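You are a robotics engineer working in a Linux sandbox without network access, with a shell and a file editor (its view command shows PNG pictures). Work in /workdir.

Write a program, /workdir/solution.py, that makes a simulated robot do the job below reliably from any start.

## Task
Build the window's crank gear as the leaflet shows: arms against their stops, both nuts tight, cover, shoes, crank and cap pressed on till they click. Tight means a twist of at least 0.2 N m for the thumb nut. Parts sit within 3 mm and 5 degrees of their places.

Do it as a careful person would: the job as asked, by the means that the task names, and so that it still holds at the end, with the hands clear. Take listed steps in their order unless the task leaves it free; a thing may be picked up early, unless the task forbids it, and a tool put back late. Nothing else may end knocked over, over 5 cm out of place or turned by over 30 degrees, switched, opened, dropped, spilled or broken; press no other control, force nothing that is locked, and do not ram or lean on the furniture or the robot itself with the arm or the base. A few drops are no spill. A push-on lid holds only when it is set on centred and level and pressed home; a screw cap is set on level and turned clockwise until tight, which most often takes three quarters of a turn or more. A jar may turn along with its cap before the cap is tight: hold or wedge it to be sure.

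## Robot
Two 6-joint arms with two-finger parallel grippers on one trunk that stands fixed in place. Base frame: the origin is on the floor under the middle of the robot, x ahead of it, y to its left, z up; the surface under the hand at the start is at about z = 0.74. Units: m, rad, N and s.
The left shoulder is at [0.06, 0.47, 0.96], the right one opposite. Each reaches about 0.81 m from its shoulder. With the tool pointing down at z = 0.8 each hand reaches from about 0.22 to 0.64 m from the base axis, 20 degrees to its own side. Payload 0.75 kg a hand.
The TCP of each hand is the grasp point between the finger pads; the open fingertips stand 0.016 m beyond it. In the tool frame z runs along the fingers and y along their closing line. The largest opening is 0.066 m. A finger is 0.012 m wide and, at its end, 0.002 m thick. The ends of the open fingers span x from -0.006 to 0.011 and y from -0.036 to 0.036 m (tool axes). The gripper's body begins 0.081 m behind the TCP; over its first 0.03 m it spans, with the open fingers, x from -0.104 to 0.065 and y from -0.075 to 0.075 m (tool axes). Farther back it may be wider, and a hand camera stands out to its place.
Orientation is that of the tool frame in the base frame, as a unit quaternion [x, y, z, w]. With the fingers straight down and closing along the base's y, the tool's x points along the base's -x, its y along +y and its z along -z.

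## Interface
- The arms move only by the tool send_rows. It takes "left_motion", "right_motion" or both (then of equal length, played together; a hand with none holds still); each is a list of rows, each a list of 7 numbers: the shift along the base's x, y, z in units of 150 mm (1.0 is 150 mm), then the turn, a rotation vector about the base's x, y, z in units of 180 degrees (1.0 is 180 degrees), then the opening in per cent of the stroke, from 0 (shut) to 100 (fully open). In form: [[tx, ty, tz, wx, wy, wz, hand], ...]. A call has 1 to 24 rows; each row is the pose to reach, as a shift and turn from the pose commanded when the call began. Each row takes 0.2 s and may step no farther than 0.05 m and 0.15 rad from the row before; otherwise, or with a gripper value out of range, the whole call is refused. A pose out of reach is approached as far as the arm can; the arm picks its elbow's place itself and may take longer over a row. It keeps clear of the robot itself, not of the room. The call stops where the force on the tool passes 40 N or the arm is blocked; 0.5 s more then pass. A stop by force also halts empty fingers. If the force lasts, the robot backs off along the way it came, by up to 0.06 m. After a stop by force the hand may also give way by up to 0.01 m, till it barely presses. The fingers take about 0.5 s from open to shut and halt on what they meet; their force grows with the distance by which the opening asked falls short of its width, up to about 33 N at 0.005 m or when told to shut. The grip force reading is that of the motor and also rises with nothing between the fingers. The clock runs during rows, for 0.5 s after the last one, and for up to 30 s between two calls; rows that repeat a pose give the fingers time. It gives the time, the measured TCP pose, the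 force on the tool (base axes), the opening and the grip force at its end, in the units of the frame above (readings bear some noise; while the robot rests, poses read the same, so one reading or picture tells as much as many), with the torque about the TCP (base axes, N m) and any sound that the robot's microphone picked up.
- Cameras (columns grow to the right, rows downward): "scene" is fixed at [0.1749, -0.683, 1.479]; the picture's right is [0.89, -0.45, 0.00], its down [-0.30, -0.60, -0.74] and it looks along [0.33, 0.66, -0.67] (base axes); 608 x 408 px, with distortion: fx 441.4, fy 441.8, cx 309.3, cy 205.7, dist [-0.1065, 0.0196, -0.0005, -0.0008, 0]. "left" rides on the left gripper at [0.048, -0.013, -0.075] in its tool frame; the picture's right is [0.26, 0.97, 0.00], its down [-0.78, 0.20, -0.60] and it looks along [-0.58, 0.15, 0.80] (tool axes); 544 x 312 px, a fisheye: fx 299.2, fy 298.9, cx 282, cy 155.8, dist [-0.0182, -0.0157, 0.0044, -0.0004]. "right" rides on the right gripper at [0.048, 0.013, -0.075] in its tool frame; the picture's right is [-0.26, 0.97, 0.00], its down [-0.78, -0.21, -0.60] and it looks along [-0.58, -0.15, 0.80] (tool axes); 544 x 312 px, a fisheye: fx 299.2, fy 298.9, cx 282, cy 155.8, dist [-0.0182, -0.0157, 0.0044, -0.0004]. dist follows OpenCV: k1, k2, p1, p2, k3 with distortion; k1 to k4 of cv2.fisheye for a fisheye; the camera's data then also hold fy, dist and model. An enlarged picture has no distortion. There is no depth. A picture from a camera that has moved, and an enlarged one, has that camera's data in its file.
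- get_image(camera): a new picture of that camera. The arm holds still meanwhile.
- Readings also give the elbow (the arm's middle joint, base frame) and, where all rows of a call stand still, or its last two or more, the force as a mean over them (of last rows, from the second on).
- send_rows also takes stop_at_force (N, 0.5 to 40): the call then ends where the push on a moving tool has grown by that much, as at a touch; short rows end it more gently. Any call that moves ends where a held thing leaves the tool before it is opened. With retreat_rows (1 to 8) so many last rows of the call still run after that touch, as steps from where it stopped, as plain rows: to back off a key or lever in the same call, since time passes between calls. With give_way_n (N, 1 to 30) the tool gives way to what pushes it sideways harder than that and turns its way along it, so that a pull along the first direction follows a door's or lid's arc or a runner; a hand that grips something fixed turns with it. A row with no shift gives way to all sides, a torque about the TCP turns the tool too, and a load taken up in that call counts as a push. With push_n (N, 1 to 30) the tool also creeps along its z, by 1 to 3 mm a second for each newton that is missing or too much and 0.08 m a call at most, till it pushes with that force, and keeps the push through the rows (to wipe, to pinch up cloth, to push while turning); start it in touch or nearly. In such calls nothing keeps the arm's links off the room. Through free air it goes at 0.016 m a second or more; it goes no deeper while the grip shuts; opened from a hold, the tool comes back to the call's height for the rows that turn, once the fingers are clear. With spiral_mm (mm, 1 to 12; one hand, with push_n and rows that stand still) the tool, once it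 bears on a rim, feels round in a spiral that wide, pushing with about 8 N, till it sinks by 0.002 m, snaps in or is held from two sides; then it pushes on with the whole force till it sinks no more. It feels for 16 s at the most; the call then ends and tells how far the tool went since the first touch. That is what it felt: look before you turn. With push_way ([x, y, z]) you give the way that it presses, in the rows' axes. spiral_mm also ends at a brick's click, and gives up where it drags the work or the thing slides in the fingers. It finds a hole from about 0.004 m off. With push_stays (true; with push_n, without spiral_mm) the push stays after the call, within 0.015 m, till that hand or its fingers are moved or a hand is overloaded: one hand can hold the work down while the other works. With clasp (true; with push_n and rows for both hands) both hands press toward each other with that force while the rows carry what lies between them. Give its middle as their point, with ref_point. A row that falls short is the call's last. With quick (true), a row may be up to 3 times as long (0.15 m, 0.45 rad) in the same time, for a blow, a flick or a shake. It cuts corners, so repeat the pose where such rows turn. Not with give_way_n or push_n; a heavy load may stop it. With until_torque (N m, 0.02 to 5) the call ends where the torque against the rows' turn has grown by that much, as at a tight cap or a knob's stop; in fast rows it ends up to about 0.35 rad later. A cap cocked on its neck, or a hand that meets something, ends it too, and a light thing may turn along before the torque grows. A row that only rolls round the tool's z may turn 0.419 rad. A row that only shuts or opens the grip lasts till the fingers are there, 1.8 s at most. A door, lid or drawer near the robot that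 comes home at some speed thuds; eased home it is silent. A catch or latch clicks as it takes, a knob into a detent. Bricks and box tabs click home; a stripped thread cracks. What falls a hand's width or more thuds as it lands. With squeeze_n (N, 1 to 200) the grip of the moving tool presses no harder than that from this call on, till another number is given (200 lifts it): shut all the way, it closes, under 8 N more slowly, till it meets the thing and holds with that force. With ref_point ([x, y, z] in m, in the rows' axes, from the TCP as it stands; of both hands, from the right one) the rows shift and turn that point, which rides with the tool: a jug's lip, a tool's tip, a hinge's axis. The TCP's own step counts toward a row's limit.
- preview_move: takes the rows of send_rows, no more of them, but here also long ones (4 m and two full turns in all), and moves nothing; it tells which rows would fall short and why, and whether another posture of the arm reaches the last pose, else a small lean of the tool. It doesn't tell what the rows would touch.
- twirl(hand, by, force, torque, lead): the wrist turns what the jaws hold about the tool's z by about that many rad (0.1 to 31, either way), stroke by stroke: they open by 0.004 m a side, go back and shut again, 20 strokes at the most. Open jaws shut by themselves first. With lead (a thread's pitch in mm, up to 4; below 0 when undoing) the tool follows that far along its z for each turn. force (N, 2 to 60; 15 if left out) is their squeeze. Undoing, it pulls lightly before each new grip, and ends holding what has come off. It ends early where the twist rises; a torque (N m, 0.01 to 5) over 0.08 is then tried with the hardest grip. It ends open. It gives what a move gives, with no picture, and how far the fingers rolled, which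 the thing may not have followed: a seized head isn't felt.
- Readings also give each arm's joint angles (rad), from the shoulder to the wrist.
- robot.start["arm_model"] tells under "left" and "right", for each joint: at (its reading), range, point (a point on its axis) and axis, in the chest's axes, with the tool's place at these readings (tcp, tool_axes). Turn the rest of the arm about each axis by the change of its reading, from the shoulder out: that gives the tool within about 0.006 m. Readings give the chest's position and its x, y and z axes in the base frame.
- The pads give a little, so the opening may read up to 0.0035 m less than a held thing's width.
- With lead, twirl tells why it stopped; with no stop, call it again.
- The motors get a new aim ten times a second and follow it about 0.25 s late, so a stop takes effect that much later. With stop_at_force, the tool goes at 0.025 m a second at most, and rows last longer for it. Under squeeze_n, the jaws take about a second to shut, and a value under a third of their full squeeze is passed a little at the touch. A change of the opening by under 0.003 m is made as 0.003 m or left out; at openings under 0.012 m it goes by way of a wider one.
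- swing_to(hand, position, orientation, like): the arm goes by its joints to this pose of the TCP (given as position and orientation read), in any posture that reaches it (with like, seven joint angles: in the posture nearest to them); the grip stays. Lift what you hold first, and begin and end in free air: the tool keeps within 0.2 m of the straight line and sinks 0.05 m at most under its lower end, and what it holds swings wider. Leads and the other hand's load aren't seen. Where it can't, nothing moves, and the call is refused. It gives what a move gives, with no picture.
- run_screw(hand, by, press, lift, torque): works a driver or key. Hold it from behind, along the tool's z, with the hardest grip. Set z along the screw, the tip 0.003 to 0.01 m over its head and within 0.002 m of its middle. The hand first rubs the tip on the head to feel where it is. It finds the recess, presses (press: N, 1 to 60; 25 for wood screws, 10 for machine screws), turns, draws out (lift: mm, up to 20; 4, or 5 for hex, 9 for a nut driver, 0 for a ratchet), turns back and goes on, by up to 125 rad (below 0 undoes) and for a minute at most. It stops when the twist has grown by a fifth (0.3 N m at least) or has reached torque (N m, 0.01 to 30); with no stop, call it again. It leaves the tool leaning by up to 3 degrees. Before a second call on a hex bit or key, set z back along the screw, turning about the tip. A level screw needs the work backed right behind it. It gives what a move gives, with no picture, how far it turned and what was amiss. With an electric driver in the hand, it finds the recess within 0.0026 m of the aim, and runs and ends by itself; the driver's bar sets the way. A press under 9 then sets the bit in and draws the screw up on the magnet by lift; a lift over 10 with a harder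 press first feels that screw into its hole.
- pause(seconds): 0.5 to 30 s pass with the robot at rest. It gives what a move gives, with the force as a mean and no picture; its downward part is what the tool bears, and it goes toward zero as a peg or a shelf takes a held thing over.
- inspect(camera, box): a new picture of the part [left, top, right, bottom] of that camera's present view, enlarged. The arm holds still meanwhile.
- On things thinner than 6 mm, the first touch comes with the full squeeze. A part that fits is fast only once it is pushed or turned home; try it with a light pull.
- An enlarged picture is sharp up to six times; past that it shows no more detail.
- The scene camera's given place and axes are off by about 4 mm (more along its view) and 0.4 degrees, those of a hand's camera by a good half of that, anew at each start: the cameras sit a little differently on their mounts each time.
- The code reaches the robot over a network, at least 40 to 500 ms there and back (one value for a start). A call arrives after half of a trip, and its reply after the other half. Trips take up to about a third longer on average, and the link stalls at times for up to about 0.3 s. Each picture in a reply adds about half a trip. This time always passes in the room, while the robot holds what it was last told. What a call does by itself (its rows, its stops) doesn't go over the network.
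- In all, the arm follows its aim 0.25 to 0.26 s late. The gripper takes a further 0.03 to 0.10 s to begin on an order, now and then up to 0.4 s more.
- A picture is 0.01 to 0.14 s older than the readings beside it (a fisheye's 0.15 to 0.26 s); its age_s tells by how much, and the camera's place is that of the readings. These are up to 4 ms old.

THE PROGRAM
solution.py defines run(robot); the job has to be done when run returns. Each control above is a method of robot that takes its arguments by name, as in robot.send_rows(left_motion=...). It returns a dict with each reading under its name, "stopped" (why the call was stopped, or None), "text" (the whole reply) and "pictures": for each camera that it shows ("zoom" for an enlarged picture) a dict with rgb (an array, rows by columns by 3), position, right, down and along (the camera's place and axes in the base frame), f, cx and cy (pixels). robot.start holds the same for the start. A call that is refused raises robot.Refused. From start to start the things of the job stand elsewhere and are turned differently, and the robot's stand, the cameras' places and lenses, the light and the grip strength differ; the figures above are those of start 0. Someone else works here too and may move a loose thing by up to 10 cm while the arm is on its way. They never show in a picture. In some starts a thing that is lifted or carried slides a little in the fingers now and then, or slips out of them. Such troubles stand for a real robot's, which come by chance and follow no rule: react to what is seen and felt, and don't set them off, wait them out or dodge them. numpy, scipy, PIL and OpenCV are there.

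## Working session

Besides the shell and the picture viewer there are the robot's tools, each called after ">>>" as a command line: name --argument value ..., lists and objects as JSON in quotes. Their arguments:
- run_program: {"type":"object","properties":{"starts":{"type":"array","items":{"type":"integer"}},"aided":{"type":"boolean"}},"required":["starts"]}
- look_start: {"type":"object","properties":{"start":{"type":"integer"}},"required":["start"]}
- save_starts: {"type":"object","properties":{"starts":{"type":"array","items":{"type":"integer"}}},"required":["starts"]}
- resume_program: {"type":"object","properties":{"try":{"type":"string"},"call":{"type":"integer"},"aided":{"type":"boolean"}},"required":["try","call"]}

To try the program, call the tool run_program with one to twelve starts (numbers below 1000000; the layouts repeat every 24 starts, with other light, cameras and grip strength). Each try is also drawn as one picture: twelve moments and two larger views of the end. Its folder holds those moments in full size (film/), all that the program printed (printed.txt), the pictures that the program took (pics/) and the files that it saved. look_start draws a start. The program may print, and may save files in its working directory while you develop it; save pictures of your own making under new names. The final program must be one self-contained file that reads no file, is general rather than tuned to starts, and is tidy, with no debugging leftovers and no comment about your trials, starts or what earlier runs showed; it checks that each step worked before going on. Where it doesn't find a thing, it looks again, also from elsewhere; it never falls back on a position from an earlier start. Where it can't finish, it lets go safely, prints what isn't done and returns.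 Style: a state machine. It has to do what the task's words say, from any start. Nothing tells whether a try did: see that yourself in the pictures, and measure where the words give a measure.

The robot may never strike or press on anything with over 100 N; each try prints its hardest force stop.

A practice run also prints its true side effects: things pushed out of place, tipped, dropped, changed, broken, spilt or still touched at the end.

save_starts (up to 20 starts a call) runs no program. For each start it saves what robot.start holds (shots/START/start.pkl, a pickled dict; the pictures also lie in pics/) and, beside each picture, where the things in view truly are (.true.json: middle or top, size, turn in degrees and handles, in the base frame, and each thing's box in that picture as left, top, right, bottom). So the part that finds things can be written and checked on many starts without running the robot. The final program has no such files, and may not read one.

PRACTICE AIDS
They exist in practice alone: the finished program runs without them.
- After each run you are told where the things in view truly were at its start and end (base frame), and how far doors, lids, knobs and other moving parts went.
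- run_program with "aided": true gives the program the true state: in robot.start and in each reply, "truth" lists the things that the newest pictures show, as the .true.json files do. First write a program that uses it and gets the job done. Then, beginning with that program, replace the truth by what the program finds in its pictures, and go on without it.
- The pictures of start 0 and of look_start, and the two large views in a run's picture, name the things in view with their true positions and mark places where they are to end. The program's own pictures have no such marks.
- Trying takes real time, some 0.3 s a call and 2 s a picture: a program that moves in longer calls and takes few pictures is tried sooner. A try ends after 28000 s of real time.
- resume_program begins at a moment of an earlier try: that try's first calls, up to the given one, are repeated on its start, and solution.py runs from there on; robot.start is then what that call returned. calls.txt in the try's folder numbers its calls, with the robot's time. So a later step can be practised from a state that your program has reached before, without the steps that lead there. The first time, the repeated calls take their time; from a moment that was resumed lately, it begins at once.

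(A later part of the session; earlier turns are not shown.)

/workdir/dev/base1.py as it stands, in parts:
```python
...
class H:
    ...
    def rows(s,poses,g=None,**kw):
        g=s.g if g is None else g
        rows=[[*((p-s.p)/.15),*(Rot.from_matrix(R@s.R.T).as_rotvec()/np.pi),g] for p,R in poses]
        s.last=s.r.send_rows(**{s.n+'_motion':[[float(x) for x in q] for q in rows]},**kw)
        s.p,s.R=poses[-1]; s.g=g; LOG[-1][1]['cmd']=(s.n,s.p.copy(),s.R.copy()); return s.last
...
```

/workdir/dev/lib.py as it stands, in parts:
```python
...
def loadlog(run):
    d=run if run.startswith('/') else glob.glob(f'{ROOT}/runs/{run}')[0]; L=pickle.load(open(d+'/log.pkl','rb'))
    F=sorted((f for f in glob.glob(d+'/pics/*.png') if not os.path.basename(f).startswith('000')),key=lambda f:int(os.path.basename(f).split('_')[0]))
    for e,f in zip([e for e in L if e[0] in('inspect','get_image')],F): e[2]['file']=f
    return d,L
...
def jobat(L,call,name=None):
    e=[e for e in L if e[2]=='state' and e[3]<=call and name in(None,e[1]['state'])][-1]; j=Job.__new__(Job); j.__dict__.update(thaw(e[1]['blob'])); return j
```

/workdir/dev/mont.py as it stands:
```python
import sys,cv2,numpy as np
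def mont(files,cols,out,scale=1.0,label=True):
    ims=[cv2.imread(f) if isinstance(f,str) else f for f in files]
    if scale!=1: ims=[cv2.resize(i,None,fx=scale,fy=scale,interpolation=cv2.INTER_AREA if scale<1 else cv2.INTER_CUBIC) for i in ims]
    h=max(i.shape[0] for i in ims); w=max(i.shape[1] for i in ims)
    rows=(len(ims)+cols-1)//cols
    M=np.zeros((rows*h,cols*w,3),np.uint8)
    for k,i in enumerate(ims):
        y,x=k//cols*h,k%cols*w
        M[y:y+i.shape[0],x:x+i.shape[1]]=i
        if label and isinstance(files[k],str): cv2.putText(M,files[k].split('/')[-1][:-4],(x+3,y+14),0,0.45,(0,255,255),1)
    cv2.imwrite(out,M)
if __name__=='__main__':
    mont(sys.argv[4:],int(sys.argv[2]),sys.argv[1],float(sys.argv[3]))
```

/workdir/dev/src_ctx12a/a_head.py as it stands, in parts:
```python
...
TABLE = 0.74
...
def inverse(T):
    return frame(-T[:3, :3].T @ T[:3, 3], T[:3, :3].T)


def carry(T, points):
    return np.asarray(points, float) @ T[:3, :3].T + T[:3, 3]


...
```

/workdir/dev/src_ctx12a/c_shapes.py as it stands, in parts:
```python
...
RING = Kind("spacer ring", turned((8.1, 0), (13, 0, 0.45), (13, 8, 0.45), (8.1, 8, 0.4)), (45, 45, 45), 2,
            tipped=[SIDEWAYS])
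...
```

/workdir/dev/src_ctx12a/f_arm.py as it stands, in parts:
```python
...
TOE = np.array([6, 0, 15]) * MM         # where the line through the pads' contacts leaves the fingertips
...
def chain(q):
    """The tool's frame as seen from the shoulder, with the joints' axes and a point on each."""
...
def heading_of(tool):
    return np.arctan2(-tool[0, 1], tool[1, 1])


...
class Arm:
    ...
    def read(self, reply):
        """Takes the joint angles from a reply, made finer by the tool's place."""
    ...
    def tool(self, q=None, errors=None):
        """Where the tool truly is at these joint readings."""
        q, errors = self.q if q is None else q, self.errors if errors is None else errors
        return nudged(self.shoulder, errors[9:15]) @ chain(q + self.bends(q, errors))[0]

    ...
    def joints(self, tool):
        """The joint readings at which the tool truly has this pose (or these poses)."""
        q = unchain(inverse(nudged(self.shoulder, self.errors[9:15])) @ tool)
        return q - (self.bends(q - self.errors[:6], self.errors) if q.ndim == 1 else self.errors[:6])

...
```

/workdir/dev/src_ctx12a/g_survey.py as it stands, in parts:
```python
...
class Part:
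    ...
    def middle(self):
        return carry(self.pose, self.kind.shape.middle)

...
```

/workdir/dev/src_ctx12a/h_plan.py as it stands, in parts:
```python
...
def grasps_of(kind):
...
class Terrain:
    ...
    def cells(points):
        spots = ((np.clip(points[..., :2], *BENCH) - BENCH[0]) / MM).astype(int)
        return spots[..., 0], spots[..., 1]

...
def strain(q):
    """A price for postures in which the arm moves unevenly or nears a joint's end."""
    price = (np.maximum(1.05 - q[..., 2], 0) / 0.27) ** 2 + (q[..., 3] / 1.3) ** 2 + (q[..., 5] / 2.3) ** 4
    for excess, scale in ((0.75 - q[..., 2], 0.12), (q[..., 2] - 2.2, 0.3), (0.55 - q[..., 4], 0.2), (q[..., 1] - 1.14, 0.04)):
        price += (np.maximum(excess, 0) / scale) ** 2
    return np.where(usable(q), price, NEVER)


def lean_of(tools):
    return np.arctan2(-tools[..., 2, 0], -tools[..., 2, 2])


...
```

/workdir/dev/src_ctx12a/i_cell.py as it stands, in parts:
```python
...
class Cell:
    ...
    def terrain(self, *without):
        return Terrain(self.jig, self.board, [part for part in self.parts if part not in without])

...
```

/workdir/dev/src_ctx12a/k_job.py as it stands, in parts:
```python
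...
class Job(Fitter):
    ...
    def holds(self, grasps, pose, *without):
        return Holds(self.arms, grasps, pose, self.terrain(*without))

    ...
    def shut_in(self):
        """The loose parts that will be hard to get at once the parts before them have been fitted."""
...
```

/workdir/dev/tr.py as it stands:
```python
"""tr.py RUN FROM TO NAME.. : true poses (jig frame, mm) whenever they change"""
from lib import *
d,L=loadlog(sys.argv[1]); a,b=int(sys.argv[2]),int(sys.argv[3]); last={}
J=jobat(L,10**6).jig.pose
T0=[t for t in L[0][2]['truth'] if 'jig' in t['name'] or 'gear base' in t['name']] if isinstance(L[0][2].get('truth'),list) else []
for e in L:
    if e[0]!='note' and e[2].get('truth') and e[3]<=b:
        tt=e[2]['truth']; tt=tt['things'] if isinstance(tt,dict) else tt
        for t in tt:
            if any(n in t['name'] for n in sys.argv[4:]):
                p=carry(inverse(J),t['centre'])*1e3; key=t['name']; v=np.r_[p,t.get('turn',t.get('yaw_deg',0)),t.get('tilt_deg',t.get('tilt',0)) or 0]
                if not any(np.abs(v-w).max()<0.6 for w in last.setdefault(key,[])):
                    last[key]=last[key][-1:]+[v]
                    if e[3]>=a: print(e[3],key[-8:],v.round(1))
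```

View /tmp/m.png

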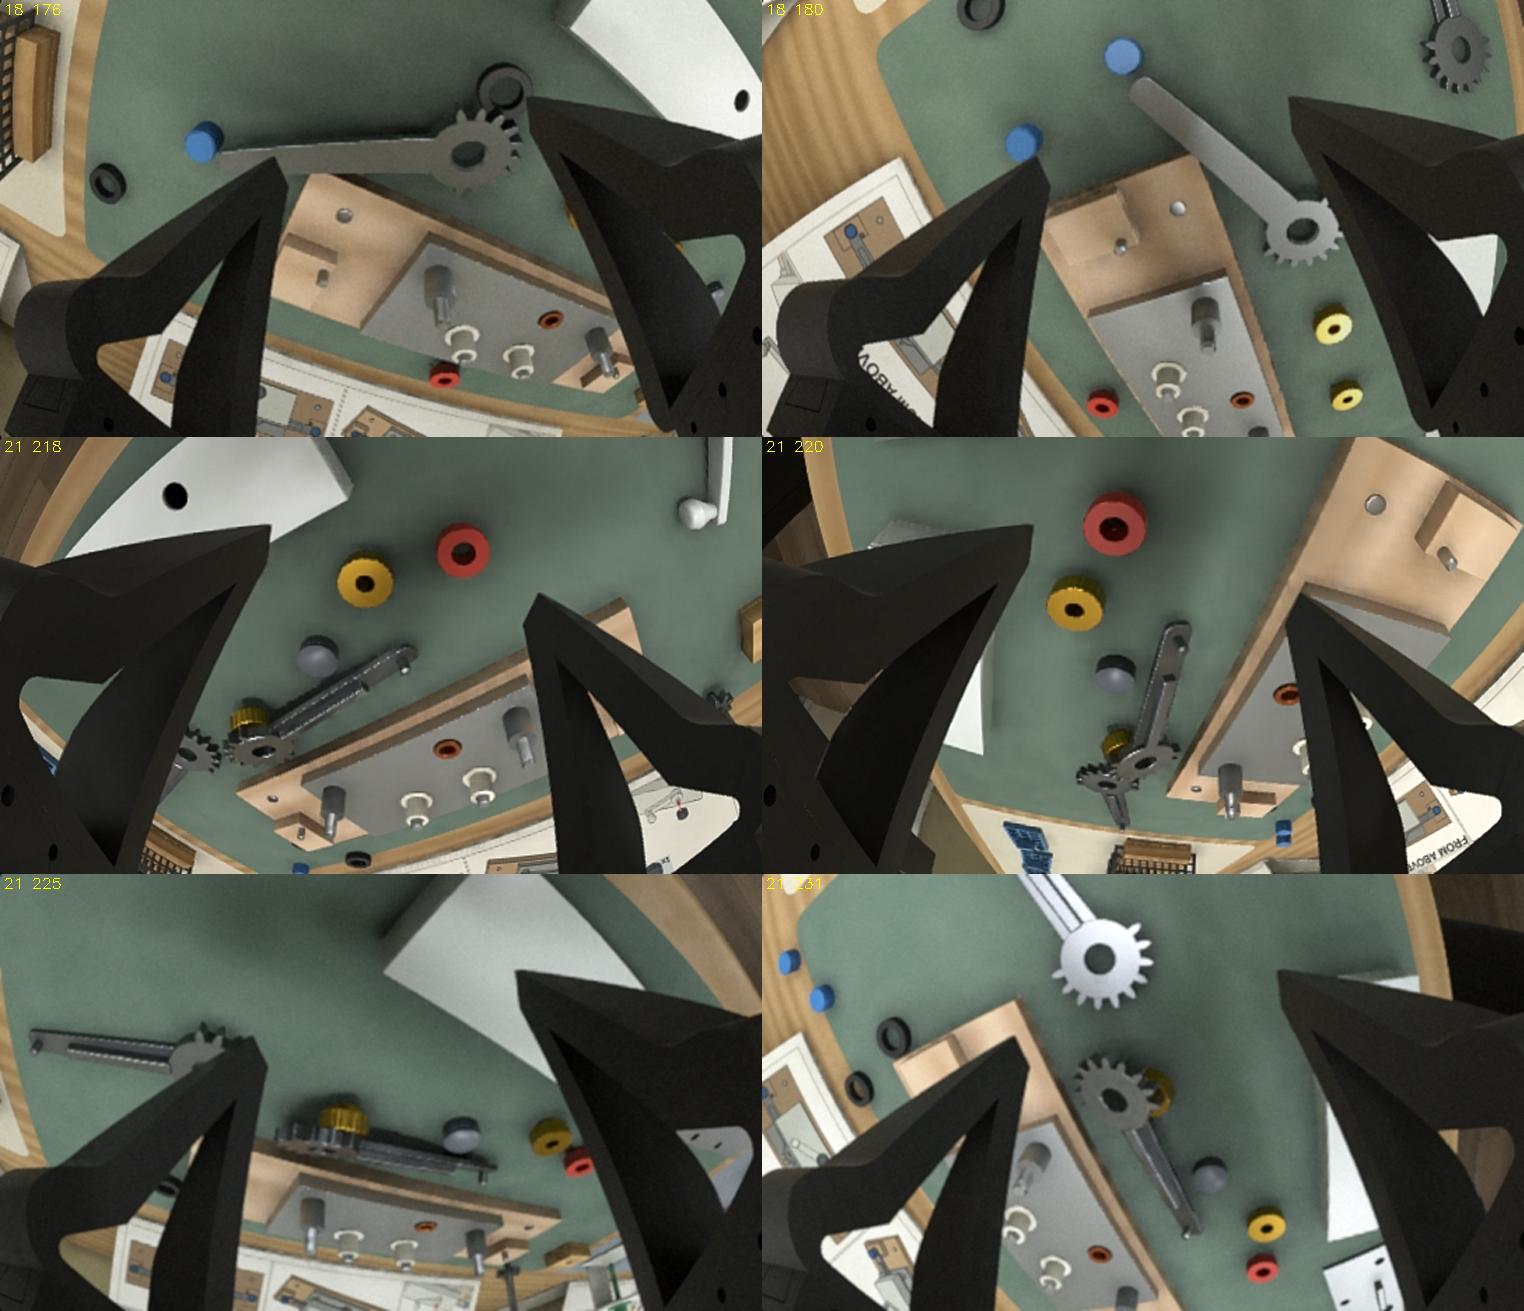

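```bash
cd /workdir; grep -n "SETBACK\|=====\|event text=\['stop\|align\|swing" runs/026_start16/notes.txt | cut -d: -f2- | cut -c1-170; cd dev; python tr.py 026_start16 0 2000 "window arm" | awk '{k=$4" "$5" "$6; print}' | uniq -f1 | awk '$1>150' | awk '{c[$0]++; key=$0; sub(/^[0-9]+ /,"",key); if(!(key in s)){s[key]=1; print}}' | tail -32
```

```text
34 101s ===== kind=bearing moves=[('left', 0.1), ('mat', 0)] lean=16.98
71 175s ===== kind=bearing moves=[('right', 0.1)] lean=17.05
106 231s ===== kind=bushing moves=[('right', 3.3)] lean=35.17
161 329s ===== kind=bushing moves=[('left', 0.8), ('mat', 0)] lean=30.04
194 395s ===== kind=bushing moves=[('right', 1.7)] lean=17.26
230 455s ===== kind=toothed arm moves=[('right', 9.9)] lean=44.54
282 552s event text=['stopped in row 7 (right hand): the held thing left the tool; the commanded pose is now the measured one']
283 553s SETBACK text=what the right hand held has slipped out
293 572s SETBACK text=the toothed arm is not on its seat
337 724s ===== kind=toothed arm moves=[('right', 8.4)] lean=28.57
366 771s swing turn=30.9m left=0.0m
372 782s ===== kind=toothed arm moves=[('right', 1.1)] lean=17.09
401 829s swing turn=-28.7m left=9.2m
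407 841s ===== kind=spacer ring moves=[('right', 1.6)] lean=24.10
446 906s ===== kind=spacer ring moves=[('right', 2.1)] lean=17.09
479 969s ===== kind=spindle moves=[('left', 5.6)] lean=44.46
518 1042s ===== kind=top plate moves=[('right', 6.5)] lean=30.10
569 1131s ===== kind=thumb nut moves=[('right', 1.4)] lean=29.63
611 1197s SETBACK text=the thumb nut is not under the hand
622 1214s SETBACK text=the thumb nut is not under the hand
632 1230s SETBACK text=the thumb nut is not on its seat
640 1286s ===== kind=thumb nut moves=[('right', 4.2), ('mat', 0)] lean=29.90
666 1343s ===== kind=thumb nut moves=[('right', 1.5)] lean=23.45
836 1762s ===== kind=thumb nut moves=[('right', 2.1), ('mat', 0)] lean=-40.15
862 1822s ===== kind=thumb nut moves=[('right', 0.5)] lean=17.03
968 2109s ===== kind=collar moves=[('left', 7.6)] lean=40.03
1014 2196s ===== kind=cover moves=[('right', 1.5)] lean=24.17
1052 2263s ===== kind=shoe moves=[('right', 0.3), ('mat', 0)] lean=16.96
1080 2319s ===== kind=shoe moves=[('left', 1.6)] lean=35.07
1112 2373s swing turn=55.5m left=2.4m
1119 2391s ===== kind=shoe moves=[('right', 0.5)] lean=10.14
1158 2456s swing turn=-74.3m left=2.2m
1165 2483s ===== kind=crank moves=[('left', 14.5), ('mat', 0)] lean=-39.24
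1173 2508s event text=['stopped in row 5 (left hand): the force on the tool passed its limit at 43 N (the readings are from after th
1175 2513s event text=['stopped in row 18 (left hand): the force on the tool passed its limit at 40 N (the readings are from after t
1180 2520s event text=['stopped in row 3 (left hand): the force on the tool passed its limit at 46 N (the readings are from after th
1182 2525s event text=['stopped in row 17 (left hand): the force on the tool passed its limit at 45 N (the readings are from after t
1183 2526s SETBACK text=the fingers do not get to the crank
1192 2558s ===== kind=crank moves=[('left', 3.4), ('mat', 0)] lean=4.90
1221 2636s ===== kind=crank moves=[('right', 8.0), ('mat', 0)] lean=48.06
1251 2700s ===== kind=crank moves=[('right', 1.6)] lean=24.13
1284 @align
1287 2762s align kind=crank turn=-16.2m seen=True
1287 @align
1289 2764s align kind=shoe turn=-14.7m seen=True
1302 2785s swing turn=-27.9m left=-5.1m
1304 @align
1307 2793s align kind=shoe turn=-10.5m seen=True
1307 @align
1309 2797s align kind=shoe turn=-5.1m seen=True
1311 2801s ===== kind=cap moves=[('right', 1.8)] lean=23.81
1340 @align
1343 2849s align kind=crank turn=-12.8m seen=True
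1343 @align
1345 2852s align kind=shoe turn=-19.8m seen=True
1358 2872s swing turn=-32.4m left=-10.4m
1360 @align
1363 2881s align kind=shoe turn=-23.1m seen=True
1381 2910s swing turn=-42.7m left=-12.2m
1383 @align
1386 2919s align kind=shoe turn=-18.9m seen=True
1399 2939s swing turn=-47.7m left=-8.6m
1401 @align
1404 2948s align kind=shoe turn=-30.0m seen=True
1404 @align
1406 2952s align kind=shoe turn=-4.1m seen=True
361 ndow arm [-68.9  19.4  37.    0.    1. ]
362 ndow arm [-68.9  19.4  32.    0.    1. ]
363 ndow arm [-70.9  19.4  31.    0.    0. ]
364 ndow arm [-70.9  20.4  30.    0.    0. ]
366 ndow arm [-68.9  20.4  30.    0.    0. ]
383 ndow arm [ 142.1 -123.6    6.     0.     0. ]
384 ndow arm [ 144.1 -124.6   26.     0.     0. ]
386 ndow arm [73.1 18.4 66.   0.   1. ]
388 ndow arm [70.1 19.4 53.   0.   1. ]
390 ndow arm [70.1 20.4 55.   0.   1. ]
391 ndow arm [71.1 20.4 48.   0.   0. ]
392 ndow arm [70.1 21.4 47.   0.   1. ]
393 ndow arm [70.1 20.4 46.   0.   1. ]
394 ndow arm [70.1 20.4 44.   0.   1. ]
395 ndow arm [70.1 20.4 40.   0.   1. ]
396 ndow arm [70.1 20.4 37.   0.   1. ]
397 ndow arm [71.1 19.4 32.   0.   1. ]
398 ndow arm [70.1 20.4 31.   0.   0. ]
399 ndow arm [70.1 20.4 30.   0.   0. ]
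401 ndow arm [71.1 20.4 30.   0.   1. ]
403 ndow arm [71.1 20.4 30.   0.   0. ]
430 ndow arm [-69.9  20.4  30.    0.    0. ]
1105 ndow arm [-67.9  21.4  30.    0.    0. ]
1110 ndow arm [-68.9  21.4  30.    0.    0. ]
1112 ndow arm [-70.9  20.4  31.    0.    1. ]
1150 ndow arm [72.1 21.4 30.   0.   0. ]
1151 ndow arm [71.1 22.4 30.   0.   0. ]
1158 ndow arm [72.1 20.4 30.   0.   1. ]
1160 ndow arm [72.1 20.4 30.   0.   0. ]
1360 ndow arm [70.1 21.4 30.   0.   0. ]
1397 ndow arm [71.1 21.4 30.   0.   0. ]
1400 ndow arm [70.1 21.4 31.   0.   1. ]
```

```bash
cd /workdir; grep "SETBACK\|=====" runs/026_start23/notes.txt | cut -c1-170 | head -14; cd dev; cat why.py; python why.py 026_start23:331
```

```text
38 142s ===== kind=bearing moves=[('left', 0.2)] lean=10.15
69 187s ===== kind=bushing moves=[('left', 2.7)] lean=24.22
112 252s ===== kind=bushing moves=[('left', 1.9)] lean=17.36
147 310s ===== kind=toothed arm moves=[('left', 8.2)] lean=29.83
194 401s ===== kind=toothed arm moves=[('right', 0.3), ('mat', 0)] lean=0.12
221 455s ===== kind=toothed arm moves=[('left', 1.1)] lean=30.01
258 520s ===== kind=spacer ring moves=[('right', 4.9)] lean=40.26
286 558s SETBACK text=there is no way to take the spacer ring to its place
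293 579s SETBACK text=there is no way to take the spacer ring to its place
299 598s SETBACK text=there is no way to take the spacer ring to its place
305 616s SETBACK text=there is no way to take the spacer ring to its place
311 634s SETBACK text=there is no way to take the spacer ring to its place
317 653s SETBACK text=there is no way to take the spacer ring to its place
323 672s SETBACK text=there is no way to take the spacer ring to its place
"""why.py RUN call : belief vs truth of the loose parts of the next seat's kind, and prices"""
from see import *
def truth_at(L,call):
    out={}
    for e in L:
        if e[0]!='note' and isinstance(e[2],dict) and 'truth' in e[2] and e[3]<=call:
            for t in e[2]['truth']: out[t['name']]=(e[3],t)
    return out
if __name__=='__main__':
  for a in sys.argv[1:]:
    run,call=a.split(':'); call=int(call); d,L=loadlog(run); j=jobat(L,call,'pick')
    seats=[s for s in j.seats if not s.done]; seat=seats[0]; print('##',a,seat.kind.name,'jig',j.jig.pose[:2,3].round(3))
    for s in seats:
        if s.kind is seat.kind: print(' seat',(j.jig.pose@s.pose)[:3,3].round(3),j.seat_holds(s).prices.min(1).round(1))
    for p in j.parts:
        if p.kind is seat.kind:
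            h=j.holds(grasps_of(p.kind),p.pose,p)
            print(' belief',p.middle.round(4),'seated',bool(p.seat),'up',p.pose[:3,2].round(2),'rest',[r is p.rest for r in p.kind.rests].index(True),'hold',h.prices.min(1).round(1))
            if not p.seat: j.seat=seat; ok=j.plan_carry(p); print('  route',ok,round(j.move.price,1))
## 026_start23:331 spacer ring jig [0.54 0.07]
 seat [0.55 0.09 0.77] [ 1.7 10.8]
 belief [0.55 0.04 0.78] seated True up [0. 0. 1.] rest 0 hold [1.2 2.3]
 belief [0.61 0.02 0.74] seated False up [-0. -0.  1.] rest 0 hold [1000. 1000.]
  route False 1002.5
```

```bash
cd /workdir; awk '$1>=1165 && $1<=1192' runs/026_start16/notes.txt | cut -c1-180; awk '$1>=1284 && $1<=1410' runs/026_start16/notes.txt | grep "check\|align \|swing\|landed\|closed" | cut -c1-130; awk '$1>=255 && $1<=337' runs/026_start16/notes.txt | grep -v "@\|review\|sight"| cut -c1-130 | head -40
```

```text
1165 2483s spot score=0.75 poorest=0.61 twist=[0.9 -2.7 -0.5 1.2 -3.9 -10.4] misfit=0.85 ev=[124] flip=False
1165 2483s ===== kind=crank moves=[('left', 14.5), ('mat', 0)] lean=-39.24
1165 @fetch
1168 2499s take score=0.78 twist=[0.8 0.7 -1.3 -1.7 3.3 2.5] swell=-4.3m
1170 2502s take score=0.83 twist=[-0.2 1.2 -1.1 -1.5 4.2 -2.9] swell=-2.6m
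1173 2508s event text=['stopped in row 5 (left hand): the force on the tool passed its limit at 43 N (the readings are from after th
1175 2513s event text=['stopped in row 18 (left hand): the force on the tool passed its limit at 40 N (the readings are from after t
1177 2514s take score=0.80 twist=[-0.5 0.9 -1.3 -2.1 6.4 -4.3] swell=-3.1m
1177 2514s landed miss=[15.0 -20.1 45.8]
1180 2520s event text=['stopped in row 3 (left hand): the force on the tool passed its limit at 46 N (the readings are from after th
1182 2525s event text=['stopped in row 17 (left hand): the force on the tool passed its limit at 45 N (the readings are from after t
1183 2526s SETBACK text=the fingers do not get to the crank
1183 @recover
1185 @choose
1185 @search
1188 2535s scan found=[('crank', 0.6), ('crank', 0.37)]
1188 @choose
1188 @verify
1190 2545s spot score=0.76 poorest=0.73 twist=[-0.4 0.9 -0.4 -0.1 4.4 0.3] misfit=0.45 ev=[142] flip=False
1190 @choose
1190 @pick
1190 @look
1192 2558s spot score=0.74 poorest=0.63 twist=[0.2 -0.7 -0.1 3.6 -4.7 1.0] misfit=0.76 ev=[119] flip=False
1192 2558s ===== kind=crank moves=[('left', 3.4), ('mat', 0)] lean=4.90
1192 @fetch
1284 2756s check score=0.49 twist=[0.4 0.2 1.6 26.8 13.4 38.3] misfit=0.17
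1287 2762s check score=0.59 twist=[2.2 -1.4 1.4 10.7 -1.7 -22.2] misfit=0.72
1287 2762s align kind=crank turn=-16.2m seen=True
1289 2764s check score=0.73 twist=[0.1 0.4 -0.1 4.7 -5.8 14.7] misfit=0.41
1289 2764s align kind=shoe turn=-14.7m seen=True
1299 2779s landed miss=[0.9 -0.4 -0.2]
1300 2780s closed width=[16.7] want=18.0m
1302 2785s swing turn=-27.9m left=-5.1m
1307 2793s check score=0.72 twist=[0.0 0.9 -0.1 -2.9 -4.2 5.3] misfit=0.51
1307 2793s align kind=shoe turn=-10.5m seen=True
1309 2797s check score=0.73 twist=[-0.1 0.4 0.2 2.3 -7.3 11.4] misfit=0.76
1309 2797s align kind=shoe turn=-5.1m seen=True
1321 2815s landed miss=[1.3 -0.4 -0.5]
1322 2817s closed width=[20.5] want=22.2m
1339 @check
1340 2845s check score=0.64 twist=[0.2 -0.3 2.7 55.2 -2.8 -0.0] misfit=0.33
1343 2849s check score=0.62 twist=[0.4 0.3 -0.0 1.6 -8.5 -3.4] misfit=0.72
1343 2849s align kind=crank turn=-12.8m seen=True
1345 2852s check score=0.74 twist=[0.0 0.4 -0.3 3.8 -4.0 9.1] misfit=0.55
1345 2852s align kind=shoe turn=-19.8m seen=True
1355 2866s landed miss=[-0.2 -0.2 0.1]
1356 2868s closed width=[16.7] want=18.0m
1358 2872s swing turn=-32.4m left=-10.4m
1363 2881s check score=0.73 twist=[0.0 1.1 0.2 -6.3 -5.0 12.6] misfit=0.69
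1363 2881s align kind=shoe turn=-23.1m seen=True
1373 2895s landed miss=[0.5 -0.7 -2.2]
1378 2904s landed miss=[0.8 -0.2 0.6]
1379 2905s closed width=[17.0] want=18.0m
1381 2910s swing turn=-42.7m left=-12.2m
1386 2919s check score=0.72 twist=[0.0 1.3 0.2 -11.1 -6.0 6.6] misfit=0.71
1386 2919s align kind=shoe turn=-18.9m seen=True
1396 2933s landed miss=[-0.7 -0.9 -1.0]
1397 2935s closed width=[16.7] want=18.0m
1399 2939s swing turn=-47.7m left=-8.6m
1404 2948s check score=0.74 twist=[0.1 1.1 0.2 -6.9 -2.7 21.0] misfit=0.44
1404 2948s align kind=shoe turn=-30.0m seen=True
1406 2952s check score=0.74 twist=[0.0 -0.2 -0.2 0.5 -2.8 -1.0] misfit=0.65
1406 2952s align kind=shoe turn=-4.1m seen=True
255 502s down planned=4.0m off=[0.1 -0.1 4.7 -2.1 -1.9 6.7] force=[-1.4 -1.4 1.8]
256 504s down planned=0.5m off=[0.1 -0.5 4.3 0.1 -3.0 6.1] force=[-5.9 -4.6 3.9]
257 504s study score=0.58 twist=[-0.2 0.2 -0.3 -15.1 6.9 -26.6] lscore=0.58 width=[7.4]
262 515s peck spot=[0.0 0.0] was=[-0.7 0.5 1.8] now=[-0.8 -0.1 -0.1] force=[-19.0 -13.1 2.5]
263 516s peck spot=[0.0 0.0] was=[-0.8 -0.1 -0.1] now=[-0.7 -0.5 -1.0] force=[-17.4 -13.2 4.8]
264 518s peck spot=[0.0 0.0] was=[-0.7 -0.5 -1.0] now=[-0.9 -0.4 -1.1] force=[-13.6 -10.3 5.4]
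265 520s peck spot=[0.0 0.0] was=[-0.9 -0.4 -1.1] now=[-0.8 -0.7 -1.1] force=[-17.5 -12.9 5.7]
266 521s peck spot=[0.0 0.0] was=[-0.8 -0.7 -1.1] now=[-0.7 -0.9 -1.3] force=[-21.1 -17.0 7.5]
267 521s study score=0.39 twist=[-0.0 0.4 0.7 -0.4 6.8 -41.1] lscore=0.52 SLID=[-1.8 -0.4 1.7 -53.3 1.1 -57.1] width=[7.4]
272 534s peck spot=[0.2 0.0] was=[-0.8 0.0 1.5] now=[-0.2 -0.3 -1.0] force=[-16.4 -12.9 4.1]
273 535s peck spot=[0.2 0.0] was=[-0.2 -0.3 -1.0] now=[-0.2 -0.5 -1.0] force=[-18.7 -13.8 4.8]
274 537s peck spot=[0.2 0.0] was=[-0.2 -0.5 -1.0] now=[-0.5 -0.8 -1.1] force=[-8.5 -9.4 4.9]
275 538s peck spot=[0.2 0.0] was=[-0.5 -0.8 -1.1] now=[-0.4 -1.1 -1.2] force=[-18.7 -14.2 5.6]
276 540s peck spot=[0.2 0.0] was=[-0.4 -1.1 -1.2] now=[0.1 -2.5 -1.6] force=[-19.1 -15.1 6.9]
277 540s study score=0.38 twist=[0.0 -0.1 0.2 7.5 1.3 -54.3] lscore=0.47 SLID=[-2.7 -1.0 0.7 -6.1 74.1 -54.4] width=[7.7]
282 552s event text=['stopped in row 7 (right hand): the held thing left the tool; the commanded pose is now the measured one']
283 553s SETBACK text=what the right hand held has slipped out
286 557s check score=0.22 twist=[0.1 -0.1 -0.2 23.2 -11.7 13.7] misfit=0.96
289 563s check score=0.40 twist=[0.0 0.1 0.4 -14.9 -6.7 54.7] misfit=0.29
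291 567s check score=0.38 twist=[0.4 -0.0 0.5 -18.6 -7.0 50.4] misfit=0.42
293 572s check score=0.39 twist=[-0.0 -0.1 0.4 27.0 3.5 26.5] misfit=0.28
293 572s SETBACK text=the toothed arm is not on its seat
297 578s scan found=[('toothed arm', 0.36), ('toothed arm', 0.35)]
299 592s scan found=[('toothed arm', 0.37)]
301 605s scan found=[('toothed arm', 0.36), ('toothed arm', 0.32), ('toothed arm', 0.32)]
317 624s survey n=16
320 641s scan found=[]
322 650s scan found=[]
324 660s scan found=[]
326 668s scan found=[]
328 678s scan found=[('toothed arm', 0.37), ('toothed arm', 0.31)]
330 691s scan found=[('toothed arm', 0.5), ('toothed arm', 0.36), ('toothed arm', 0.34)]
332 706s spot score=0.64 poorest=0.61 twist=[0.1 -1.5 -1.5 -6.5 -2.7 7.9] misfit=0.63 ev=[143] flip=False
337 724s spot score=0.66 poorest=0.66 twist=[0.0 0.7 1.6 4.0 12.9 -13.3] misfit=0.33 ev=[157] flip=False
337 724s ===== kind=toothed arm moves=[('right', 8.4)] lean=28.57
```

```bash
cd /workdir/dev; python see.py 026_start16 1165:spot 1345:check 1404:check 1406:check w=0 s=1.4 c=2
```

```text
(no output)
```

View /tmp/m.png

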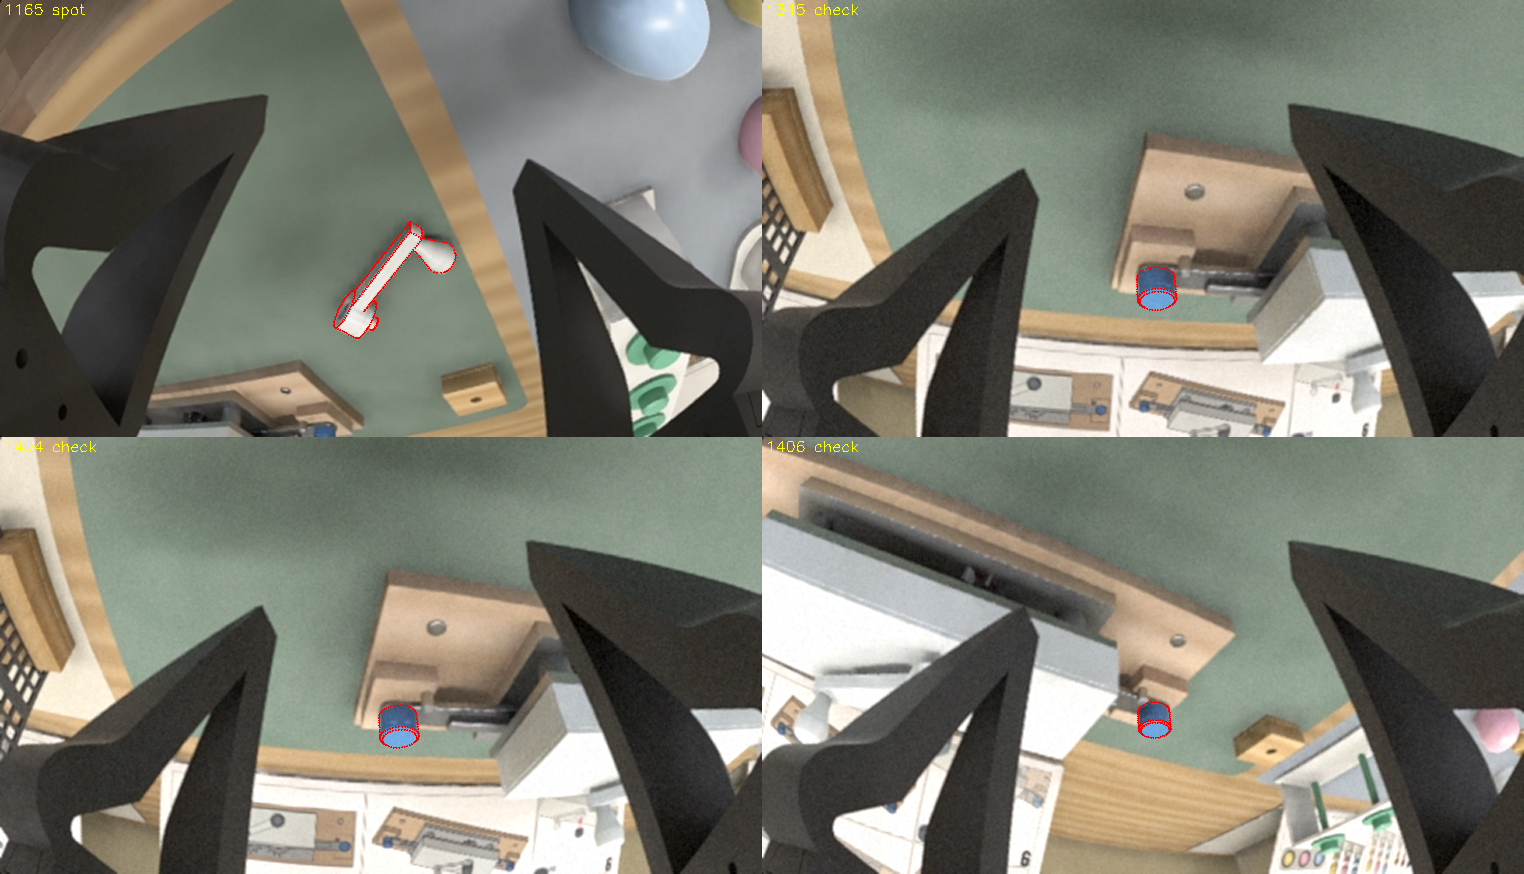

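```bash
cd /workdir/dev; cat > a_tmp.py <<'E'
from lib import *
d,L=loadlog('026_start16'); job=jobat(L,1165,'fetch'); m=job.move; arm=m.arm; J=inverse(job.jig.pose)
print('crank',carry(J,job.chosen.middle)*1e3,'board',(J@job.board)[:3,3]*1e3,'jig',job.jig.pose[:3,3])
T=m.start@m.grasp.pose; print('goal tool',(J@T)[:3,3]*1e3,'z',(J@T)[:3,2],'x',(J@T)[:3,0],'q',arm.joints(T))
for e in L:
    if e[0] in('send_rows','swing_to') and 1166<=e[3]<=1183:
        arm.read(e[2]); t=J@arm.tool(); _,_,P=chain(arm.q); print(e[3],(t[:3,3]*1e3).round(),'wrist',(carry(J@arm.shoulder,P[3])*1e3).round(),'F',arm.force,'T',arm.torque,'q',arm.q)
job=jobat(L,1404); arm=job.arms[1]
for e in L:
    if e[0] in('send_rows','swing_to') and (1355<=e[3]<=1361 or 1378<=e[3]<=1384 or 1396<=e[3]<=1402):
        arm.read(e[2]); t=J@arm.tool(); r=e[1]['right_motion']; print(e[3],len(r),(carry(t,TOE)*1e3).round(1),'y',t[:3,1].round(2),'row',(np.array(r[-1][:3])@J[:3,:3].T*150).round(1),'F',(J[:3,:3]@arm.force).round(0),'w',round(arm.width*1e3,1))
P={e[3]:e for e in L if e[0] in('inspect','get_image') and 'file' in e[2]}
ims=[cv2.imread(P[c][2]['file']) for c in (1170,1177)]
print(sorted(os.listdir(d+'/film')))
cv2.imwrite('/tmp/m.png',np.hstack(ims))
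E
python a_tmp.py
```

```text
crank [-245.97  -98.32   11.12] board [ 76.77 143.26   0.62] jig [ 0.53 -0.09  0.74]
goal tool [-283.99  -98.7    14.64] z [ 0.39 -0.5  -0.77] x [ 0.37 -0.68  0.63] q [-0.37  0.98  1.18 -0.63  1.46 -0.66]
1166 [-296. -204.  134.] wrist [-296. -182.  334.] F [-0.3 -0.9 -3.7] T [-0.12 -0.1  -0.01] q [-0.73  0.27  1.86 -0.03  1.07 -0.04]
1167 [-331.  -43.  144.] wrist [-413.   77.  298.] F [-11.8   3.    0.1] T [-0.03 -0.14 -0.01] q [-0.26  0.92  0.85 -0.58  1.86 -0.79]
1169 [-281.  -90.   66.] wrist [-364.   24.  222.] F [-7.5  2.9 16.4] T [ 1.41 -2.35  0.59] q [-0.37  0.88  1.18 -0.62  1.51 -0.7 ]
1171 [-279.  -81.   62.] wrist [-362.   29.  221.] F [-13.5   5.2  26.6] T [ 1.98 -3.69  0.99] q [-0.37  0.9   1.15 -0.61  1.5  -0.68]
1172 [-277.  -78.   60.] wrist [-362.   28.  220.] F [-1.6  0.9 34.7] T [ 2.86 -4.96  1.16] q [-0.37  0.9   1.15 -0.61  1.48 -0.66]
1173 [-277.  -77.   60.] wrist [-363.   29.  219.] F [ 3.7 -1.2  0.8] T [ 0.14 -0.32  0.14] q [-0.37  0.9   1.15 -0.62  1.47 -0.65]
1174 [-277.  -77.   60.] wrist [-363.   29.  219.] F [-2.9  0.7 -0.6] T [-0.05 -0.14  0.05] q [-0.37  0.9   1.15 -0.62  1.48 -0.65]
1175 [-276.  -75.   59.] wrist [-363.   29.  219.] F [ 3.3 -0.7  0.9] T [ 0.2  -0.36  0.17] q [-0.37  0.9   1.15 -0.62  1.46 -0.65]
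1176 [-276.  -75.   59.] wrist [-363.   29.  219.] F [-4.   0.7 -1. ] T [-0.08 -0.09  0.04] q [-0.37  0.9   1.15 -0.62  1.46 -0.65]
1178 [-278.  -78.   61.] wrist [-361.   32.  220.] F [-11.7   5.1  26.3] T [ 1.89 -3.87  0.67] q [-0.37  0.92  1.13 -0.61  1.51 -0.67]
1179 [-277.  -76.   60.] wrist [-361.   32.  219.] F [-7.3  2.4 36.6] T [ 3.1  -4.87  0.85] q [-0.37  0.92  1.13 -0.61  1.49 -0.67]
1180 [-276.  -75.   59.] wrist [-361.   32.  219.] F [ 3.9 -1.3  0.6] T [ 0.11 -0.27  0.09] q [-0.37  0.92  1.13 -0.61  1.49 -0.66]
1181 [-276.  -75.   60.] wrist [-361.   32.  219.] F [-3.8  1.4 -0.1] T [-0.01 -0.18  0.09] q [-0.37  0.92  1.13 -0.61  1.49 -0.66]
1182 [-275.  -73.   59.] wrist [-362.   31.  219.] F [ 4.1 -1.   0.6] T [ 0.21 -0.28  0.16] q [-0.37  0.91  1.14 -0.62  1.46 -0.66]
1183 [-275.  -73.   59.] wrist [-362.   31.  219.] F [ 1.5 -1.4 -0.6] T [ 0.03 -0.16  0.02] q [-0.37  0.91  1.14 -0.62  1.47 -0.66]
1356 2 [134.1  13.6  31.5] y [-0.99 -0.13  0.01] row [0. 0. 0.] F [-0. -0.  5.] w 16.7
1357 4 [134.   14.   31.5] y [-0.99 -0.13  0.01] row [-4.1  3.8  6.4] F [ 3. -6. -0.] w 16.7
1358 11 [134.3  14.   31.5] y [-0.99 -0.11  0.01] row [-2.1 -4.   5.2] F [-3. 10. -2.] w 16.7
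1359 4 [134.1  14.1  31.5] y [-0.99 -0.11  0.01] row [ 2.6  4.3 -5.3] F [ 1. -1.  0.] w 16.7
1360 7 [133.   14.1  46.4] y [-0.99 -0.1   0.02] row [-4.   1.5 28.8] F [-0.  2. -4.] w 25.7
1361 5 [133.6  14.  113.4] y [-0.99 -0.1   0.01] row [ 0.2 -3.5 66.8] F [ 0.  2. -4.] w 25.7
1379 2 [134.   15.6  32.2] y [-0.97 -0.25 -0.  ] row [0. 0. 0.] F [-0.  2.  5.] w 17.0
1380 4 [133.9  15.8  32.2] y [-0.97 -0.26 -0.  ] row [-3.9  3.2  6.2] F [ 4. -7. -1.] w 17.0
1381 12 [134.5  14.9  32. ] y [-0.98 -0.22  0.  ] row [-2.1 -5.3  5.1] F [-4. 11. -1.] w 17.0
1382 4 [134.3  14.9  32.1] y [-0.98 -0.22  0.  ] row [ 2.8  4.5 -5.5] F [ 1. -2. -0.] w 17.0
1383 7 [132.8  14.8  46.4] y [-0.98 -0.21  0.  ] row [-4.   1.5 27.7] F [ 1.  1. -5.] w 26.0
1384 5 [132.9  14.6 113.1] y [-0.98 -0.21  0.01] row [ 0.2 -3.5 67.2] F [-1.  1. -4.] w 26.0
1397 2 [134.2  14.3  31. ] y [-1.    0.04  0.  ] row [0. 0. 0.] F [-1.  1.  3.] w 16.7
1398 4 [134.   15.1  31.3] y [-1.    0.05  0.01] row [-3.4  3.   5.2] F [ 4. -5.  1.] w 16.7
1399 12 [134.4  13.3  31. ] y [-1.    0.09  0.01] row [-2.2 -5.2  5.4] F [-5. 10. -2.] w 16.7
1400 4 [133.9  14.6  31.1] y [-1.    0.09  0.01] row [ 2.7  4.  -5.6] F [ 0.  0. -0.] w 16.7
1401 7 [133.2  14.8  46.5] y [-1.    0.09  0.02] row [ 0.2  4.7 29.4] F [-1. -0. -4.] w 26.7
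1402 5 [133.8  15.  113.1] y [-1.    0.1   0.01] row [-0.8 -3.9 66.8] F [-1.  1. -3.] w 26.7
['00_0s.png', '01_101s.png', '02_165s.png', '03_288s.png', '04_442s.png', '05_706s.png', '06_1020s.png', '07_1270s.png', '08_1567s.png', '09_2052s.png', '10_2525s.png', '11_2960s.png']
```

View /workdir/runs/026_start16/film.png

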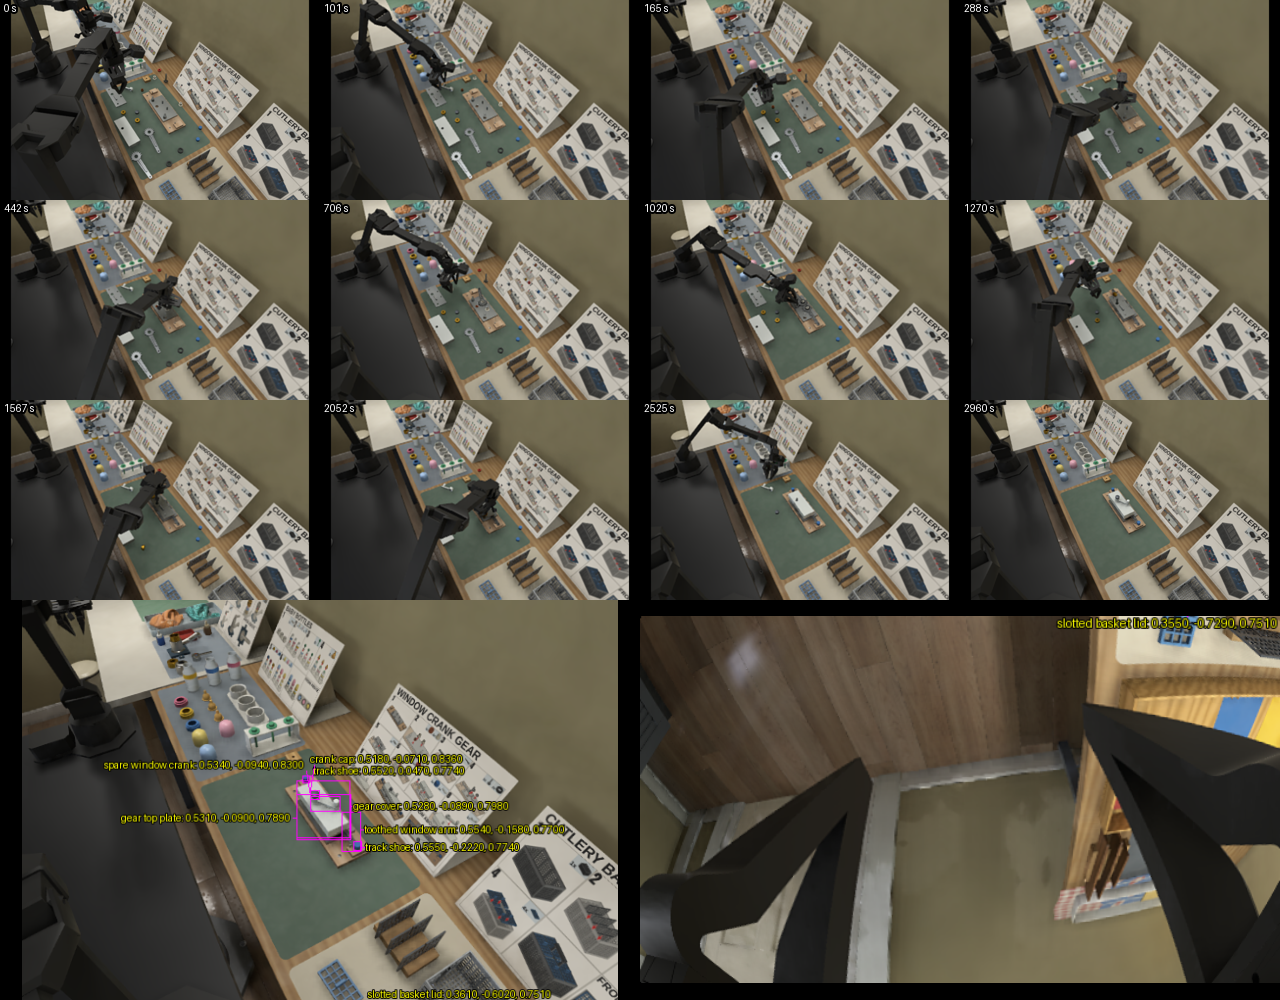

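```bash
cd /workdir/dev; cat > a_tmp.py <<'E'
from lib import *
d,L=loadlog('026_start23')
for e in [e for e in L if e[2]=='state' and e[1]['state']=='pick'][:10]:
    j=jobat(L,e[3],'pick'); J=inverse(j.jig.pose); j.seat=next(s for s in j.seats if not s.done)
    p=max((p for p in j.parts if p.kind is RING and not p.seat),key=lambda p:p.middle[0])
    h=j.holds(grasps_of(RING),p.pose,p)
    print(e[3],j.seat.kind.name,(carry(J,p.middle)*1e3).round(1),h.prices.min(1).round(1),[q.kind.name for q in j.shut_in()],'board',((J@j.board)[:2,3]*1e3).round(),j.jig.pose[:2,3].round(4))
# what blocks, at the end
t=j.terrain(p); rows=[]
for g in grasps_of(RING):
    for T in p.pose@RING.turns:
        tool=T@g.pose
        if tool[2,2]>-0.55 or abs(tool[2,1])>.45: continue
        for arm in j.arms:
            s=float(strain(arm.joints(tool)))
            if s<500:
                P=carry(tool,np.vstack([g.points,arm.camera])); pen=t.floor[t.cells(P)]-P[:,2]; pen15=t.heights[0][t.cells(P)]-P[:,2]
                k=pen15.argmax(); rows.append((pen15.max()*1e3,pen[P[:,2]>TABLE+.004].max()*1e3,s,arm.side,np.degrees(lean_of(tool)),np.degrees(heading_of(tool)),g.firm,(carry(J,P[k])*1e3).round(),(np.vstack([g.points,arm.camera])[k]*1e3).round()))
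rows.sort(key=lambda r:r[0]+r[2]/10)
for r in rows[:10]: print([round(float(x),1) if isinstance(x,(float,np.floating)) else x for x in r])
E
python a_tmp.py; python see.py 026_start23 290:spot w=0 s=1.4 c=1 2>&1 | tail -1; grep "spot" ../runs/026_start23/notes.txt | tail -3 | cut -c1-120
```

```text
36 bearing [46.3 72.1  4. ] [1000. 1000.] [] board [-15. 125.] [0.54 0.06]
66 bushing [46.3 72.1  4. ] [1000. 1000.] [] board [-15. 125.] [0.54 0.06]
109 bushing [46.3 72.1  4. ] [1000. 1000.] [] board [-15. 125.] [0.54 0.06]
144 toothed arm [46.3 72.1  4. ] [1000. 1000.] [] board [-15. 125.] [0.54 0.06]
179 toothed arm [46.3 72.1  4. ] [1000. 1000.] [] board [-15. 125.] [0.54 0.06]
216 toothed arm [46.3 72.1  4. ] [1000. 1000.] [] board [-15. 125.] [0.54 0.06]
253 spacer ring [46.3 72.1  4. ] [1000. 1000.] [] board [-15. 125.] [0.54 0.06]
286 spacer ring [46.3 72.1  4. ] [1000. 1000.] [] board [-15. 125.] [0.54 0.06]
293 spacer ring [47.2 72.7  4. ] [1000. 1000.] [] board [-15. 125.] [0.54 0.06]
299 spacer ring [47.1 72.7  4. ] [1000. 1000.] [] board [-15. 125.] [0.54 0.06]
[7.2, 7.2, 1.7, 'left', 44.9, -22.5, True, array([35., 11., 32.]), array([ 30., -13., -48.])]
[7.5, 7.5, 2.5, 'left', 39.9, -30.0, True, array([33., 23., 32.]), array([ 27., -13., -38.])]
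[7.6, 8.2, 1.8, 'left', 39.9, -37.5, True, array([56., 43., 14.]), array([ 14., -25.,  -4.])]
[7.6, 7.6, 1.8, 'left', 39.9, -45.0, True, array([52., 42., 14.]), array([ 14., -25.,  -4.])]
[8.3, 8.3, 2.3, 'left', 44.9, -22.5, False, array([36., 13., 31.]), array([ 30., -13., -48.])]
[12.6, 12.6, 1.9, 'left', 49.9, -22.5, True, array([35.,  9., 27.]), array([ 30., -13., -48.])]
[12.8, 12.8, 1.8, 'left', 44.9, -30.0, False, array([33., 23., 27.]), array([ 27., -13., -38.])]
[13.3, 11.8, 1.7, 'left', 44.9, -30.0, True, array([27., 13., 32.]), array([ 30., -13., -48.])]
[13.5, 15.6, 2.1, 'left', 45.0, -60.0, True, array([25., 15., 32.]), array([ 21., -39., -38.])]
[13.5, 13.5, 2.9, 'left', 40.0, -52.5, True, array([28., 16., 32.]), array([ 27., -33., -38.])]
IndexError: list index out of range
317 653s spot score=0.82 poorest=0.81 twist=[0.2 0.5 -0.8 1.4 -0.1 -0.0] misfit=0.32 ev=[112] flip=False
323 672s spot score=0.81 poorest=0.81 twist=[0.0 0.3 -1.1 0.6 -0.6 -0.0] misfit=0.33 ev=[112] flip=False
329 691s spot score=0.79 poorest=0.78 twist=[0.0 -0.3 -0.7 0.8 -0.3 0.0] misfit=0.23 ev=[105] flip=False
```

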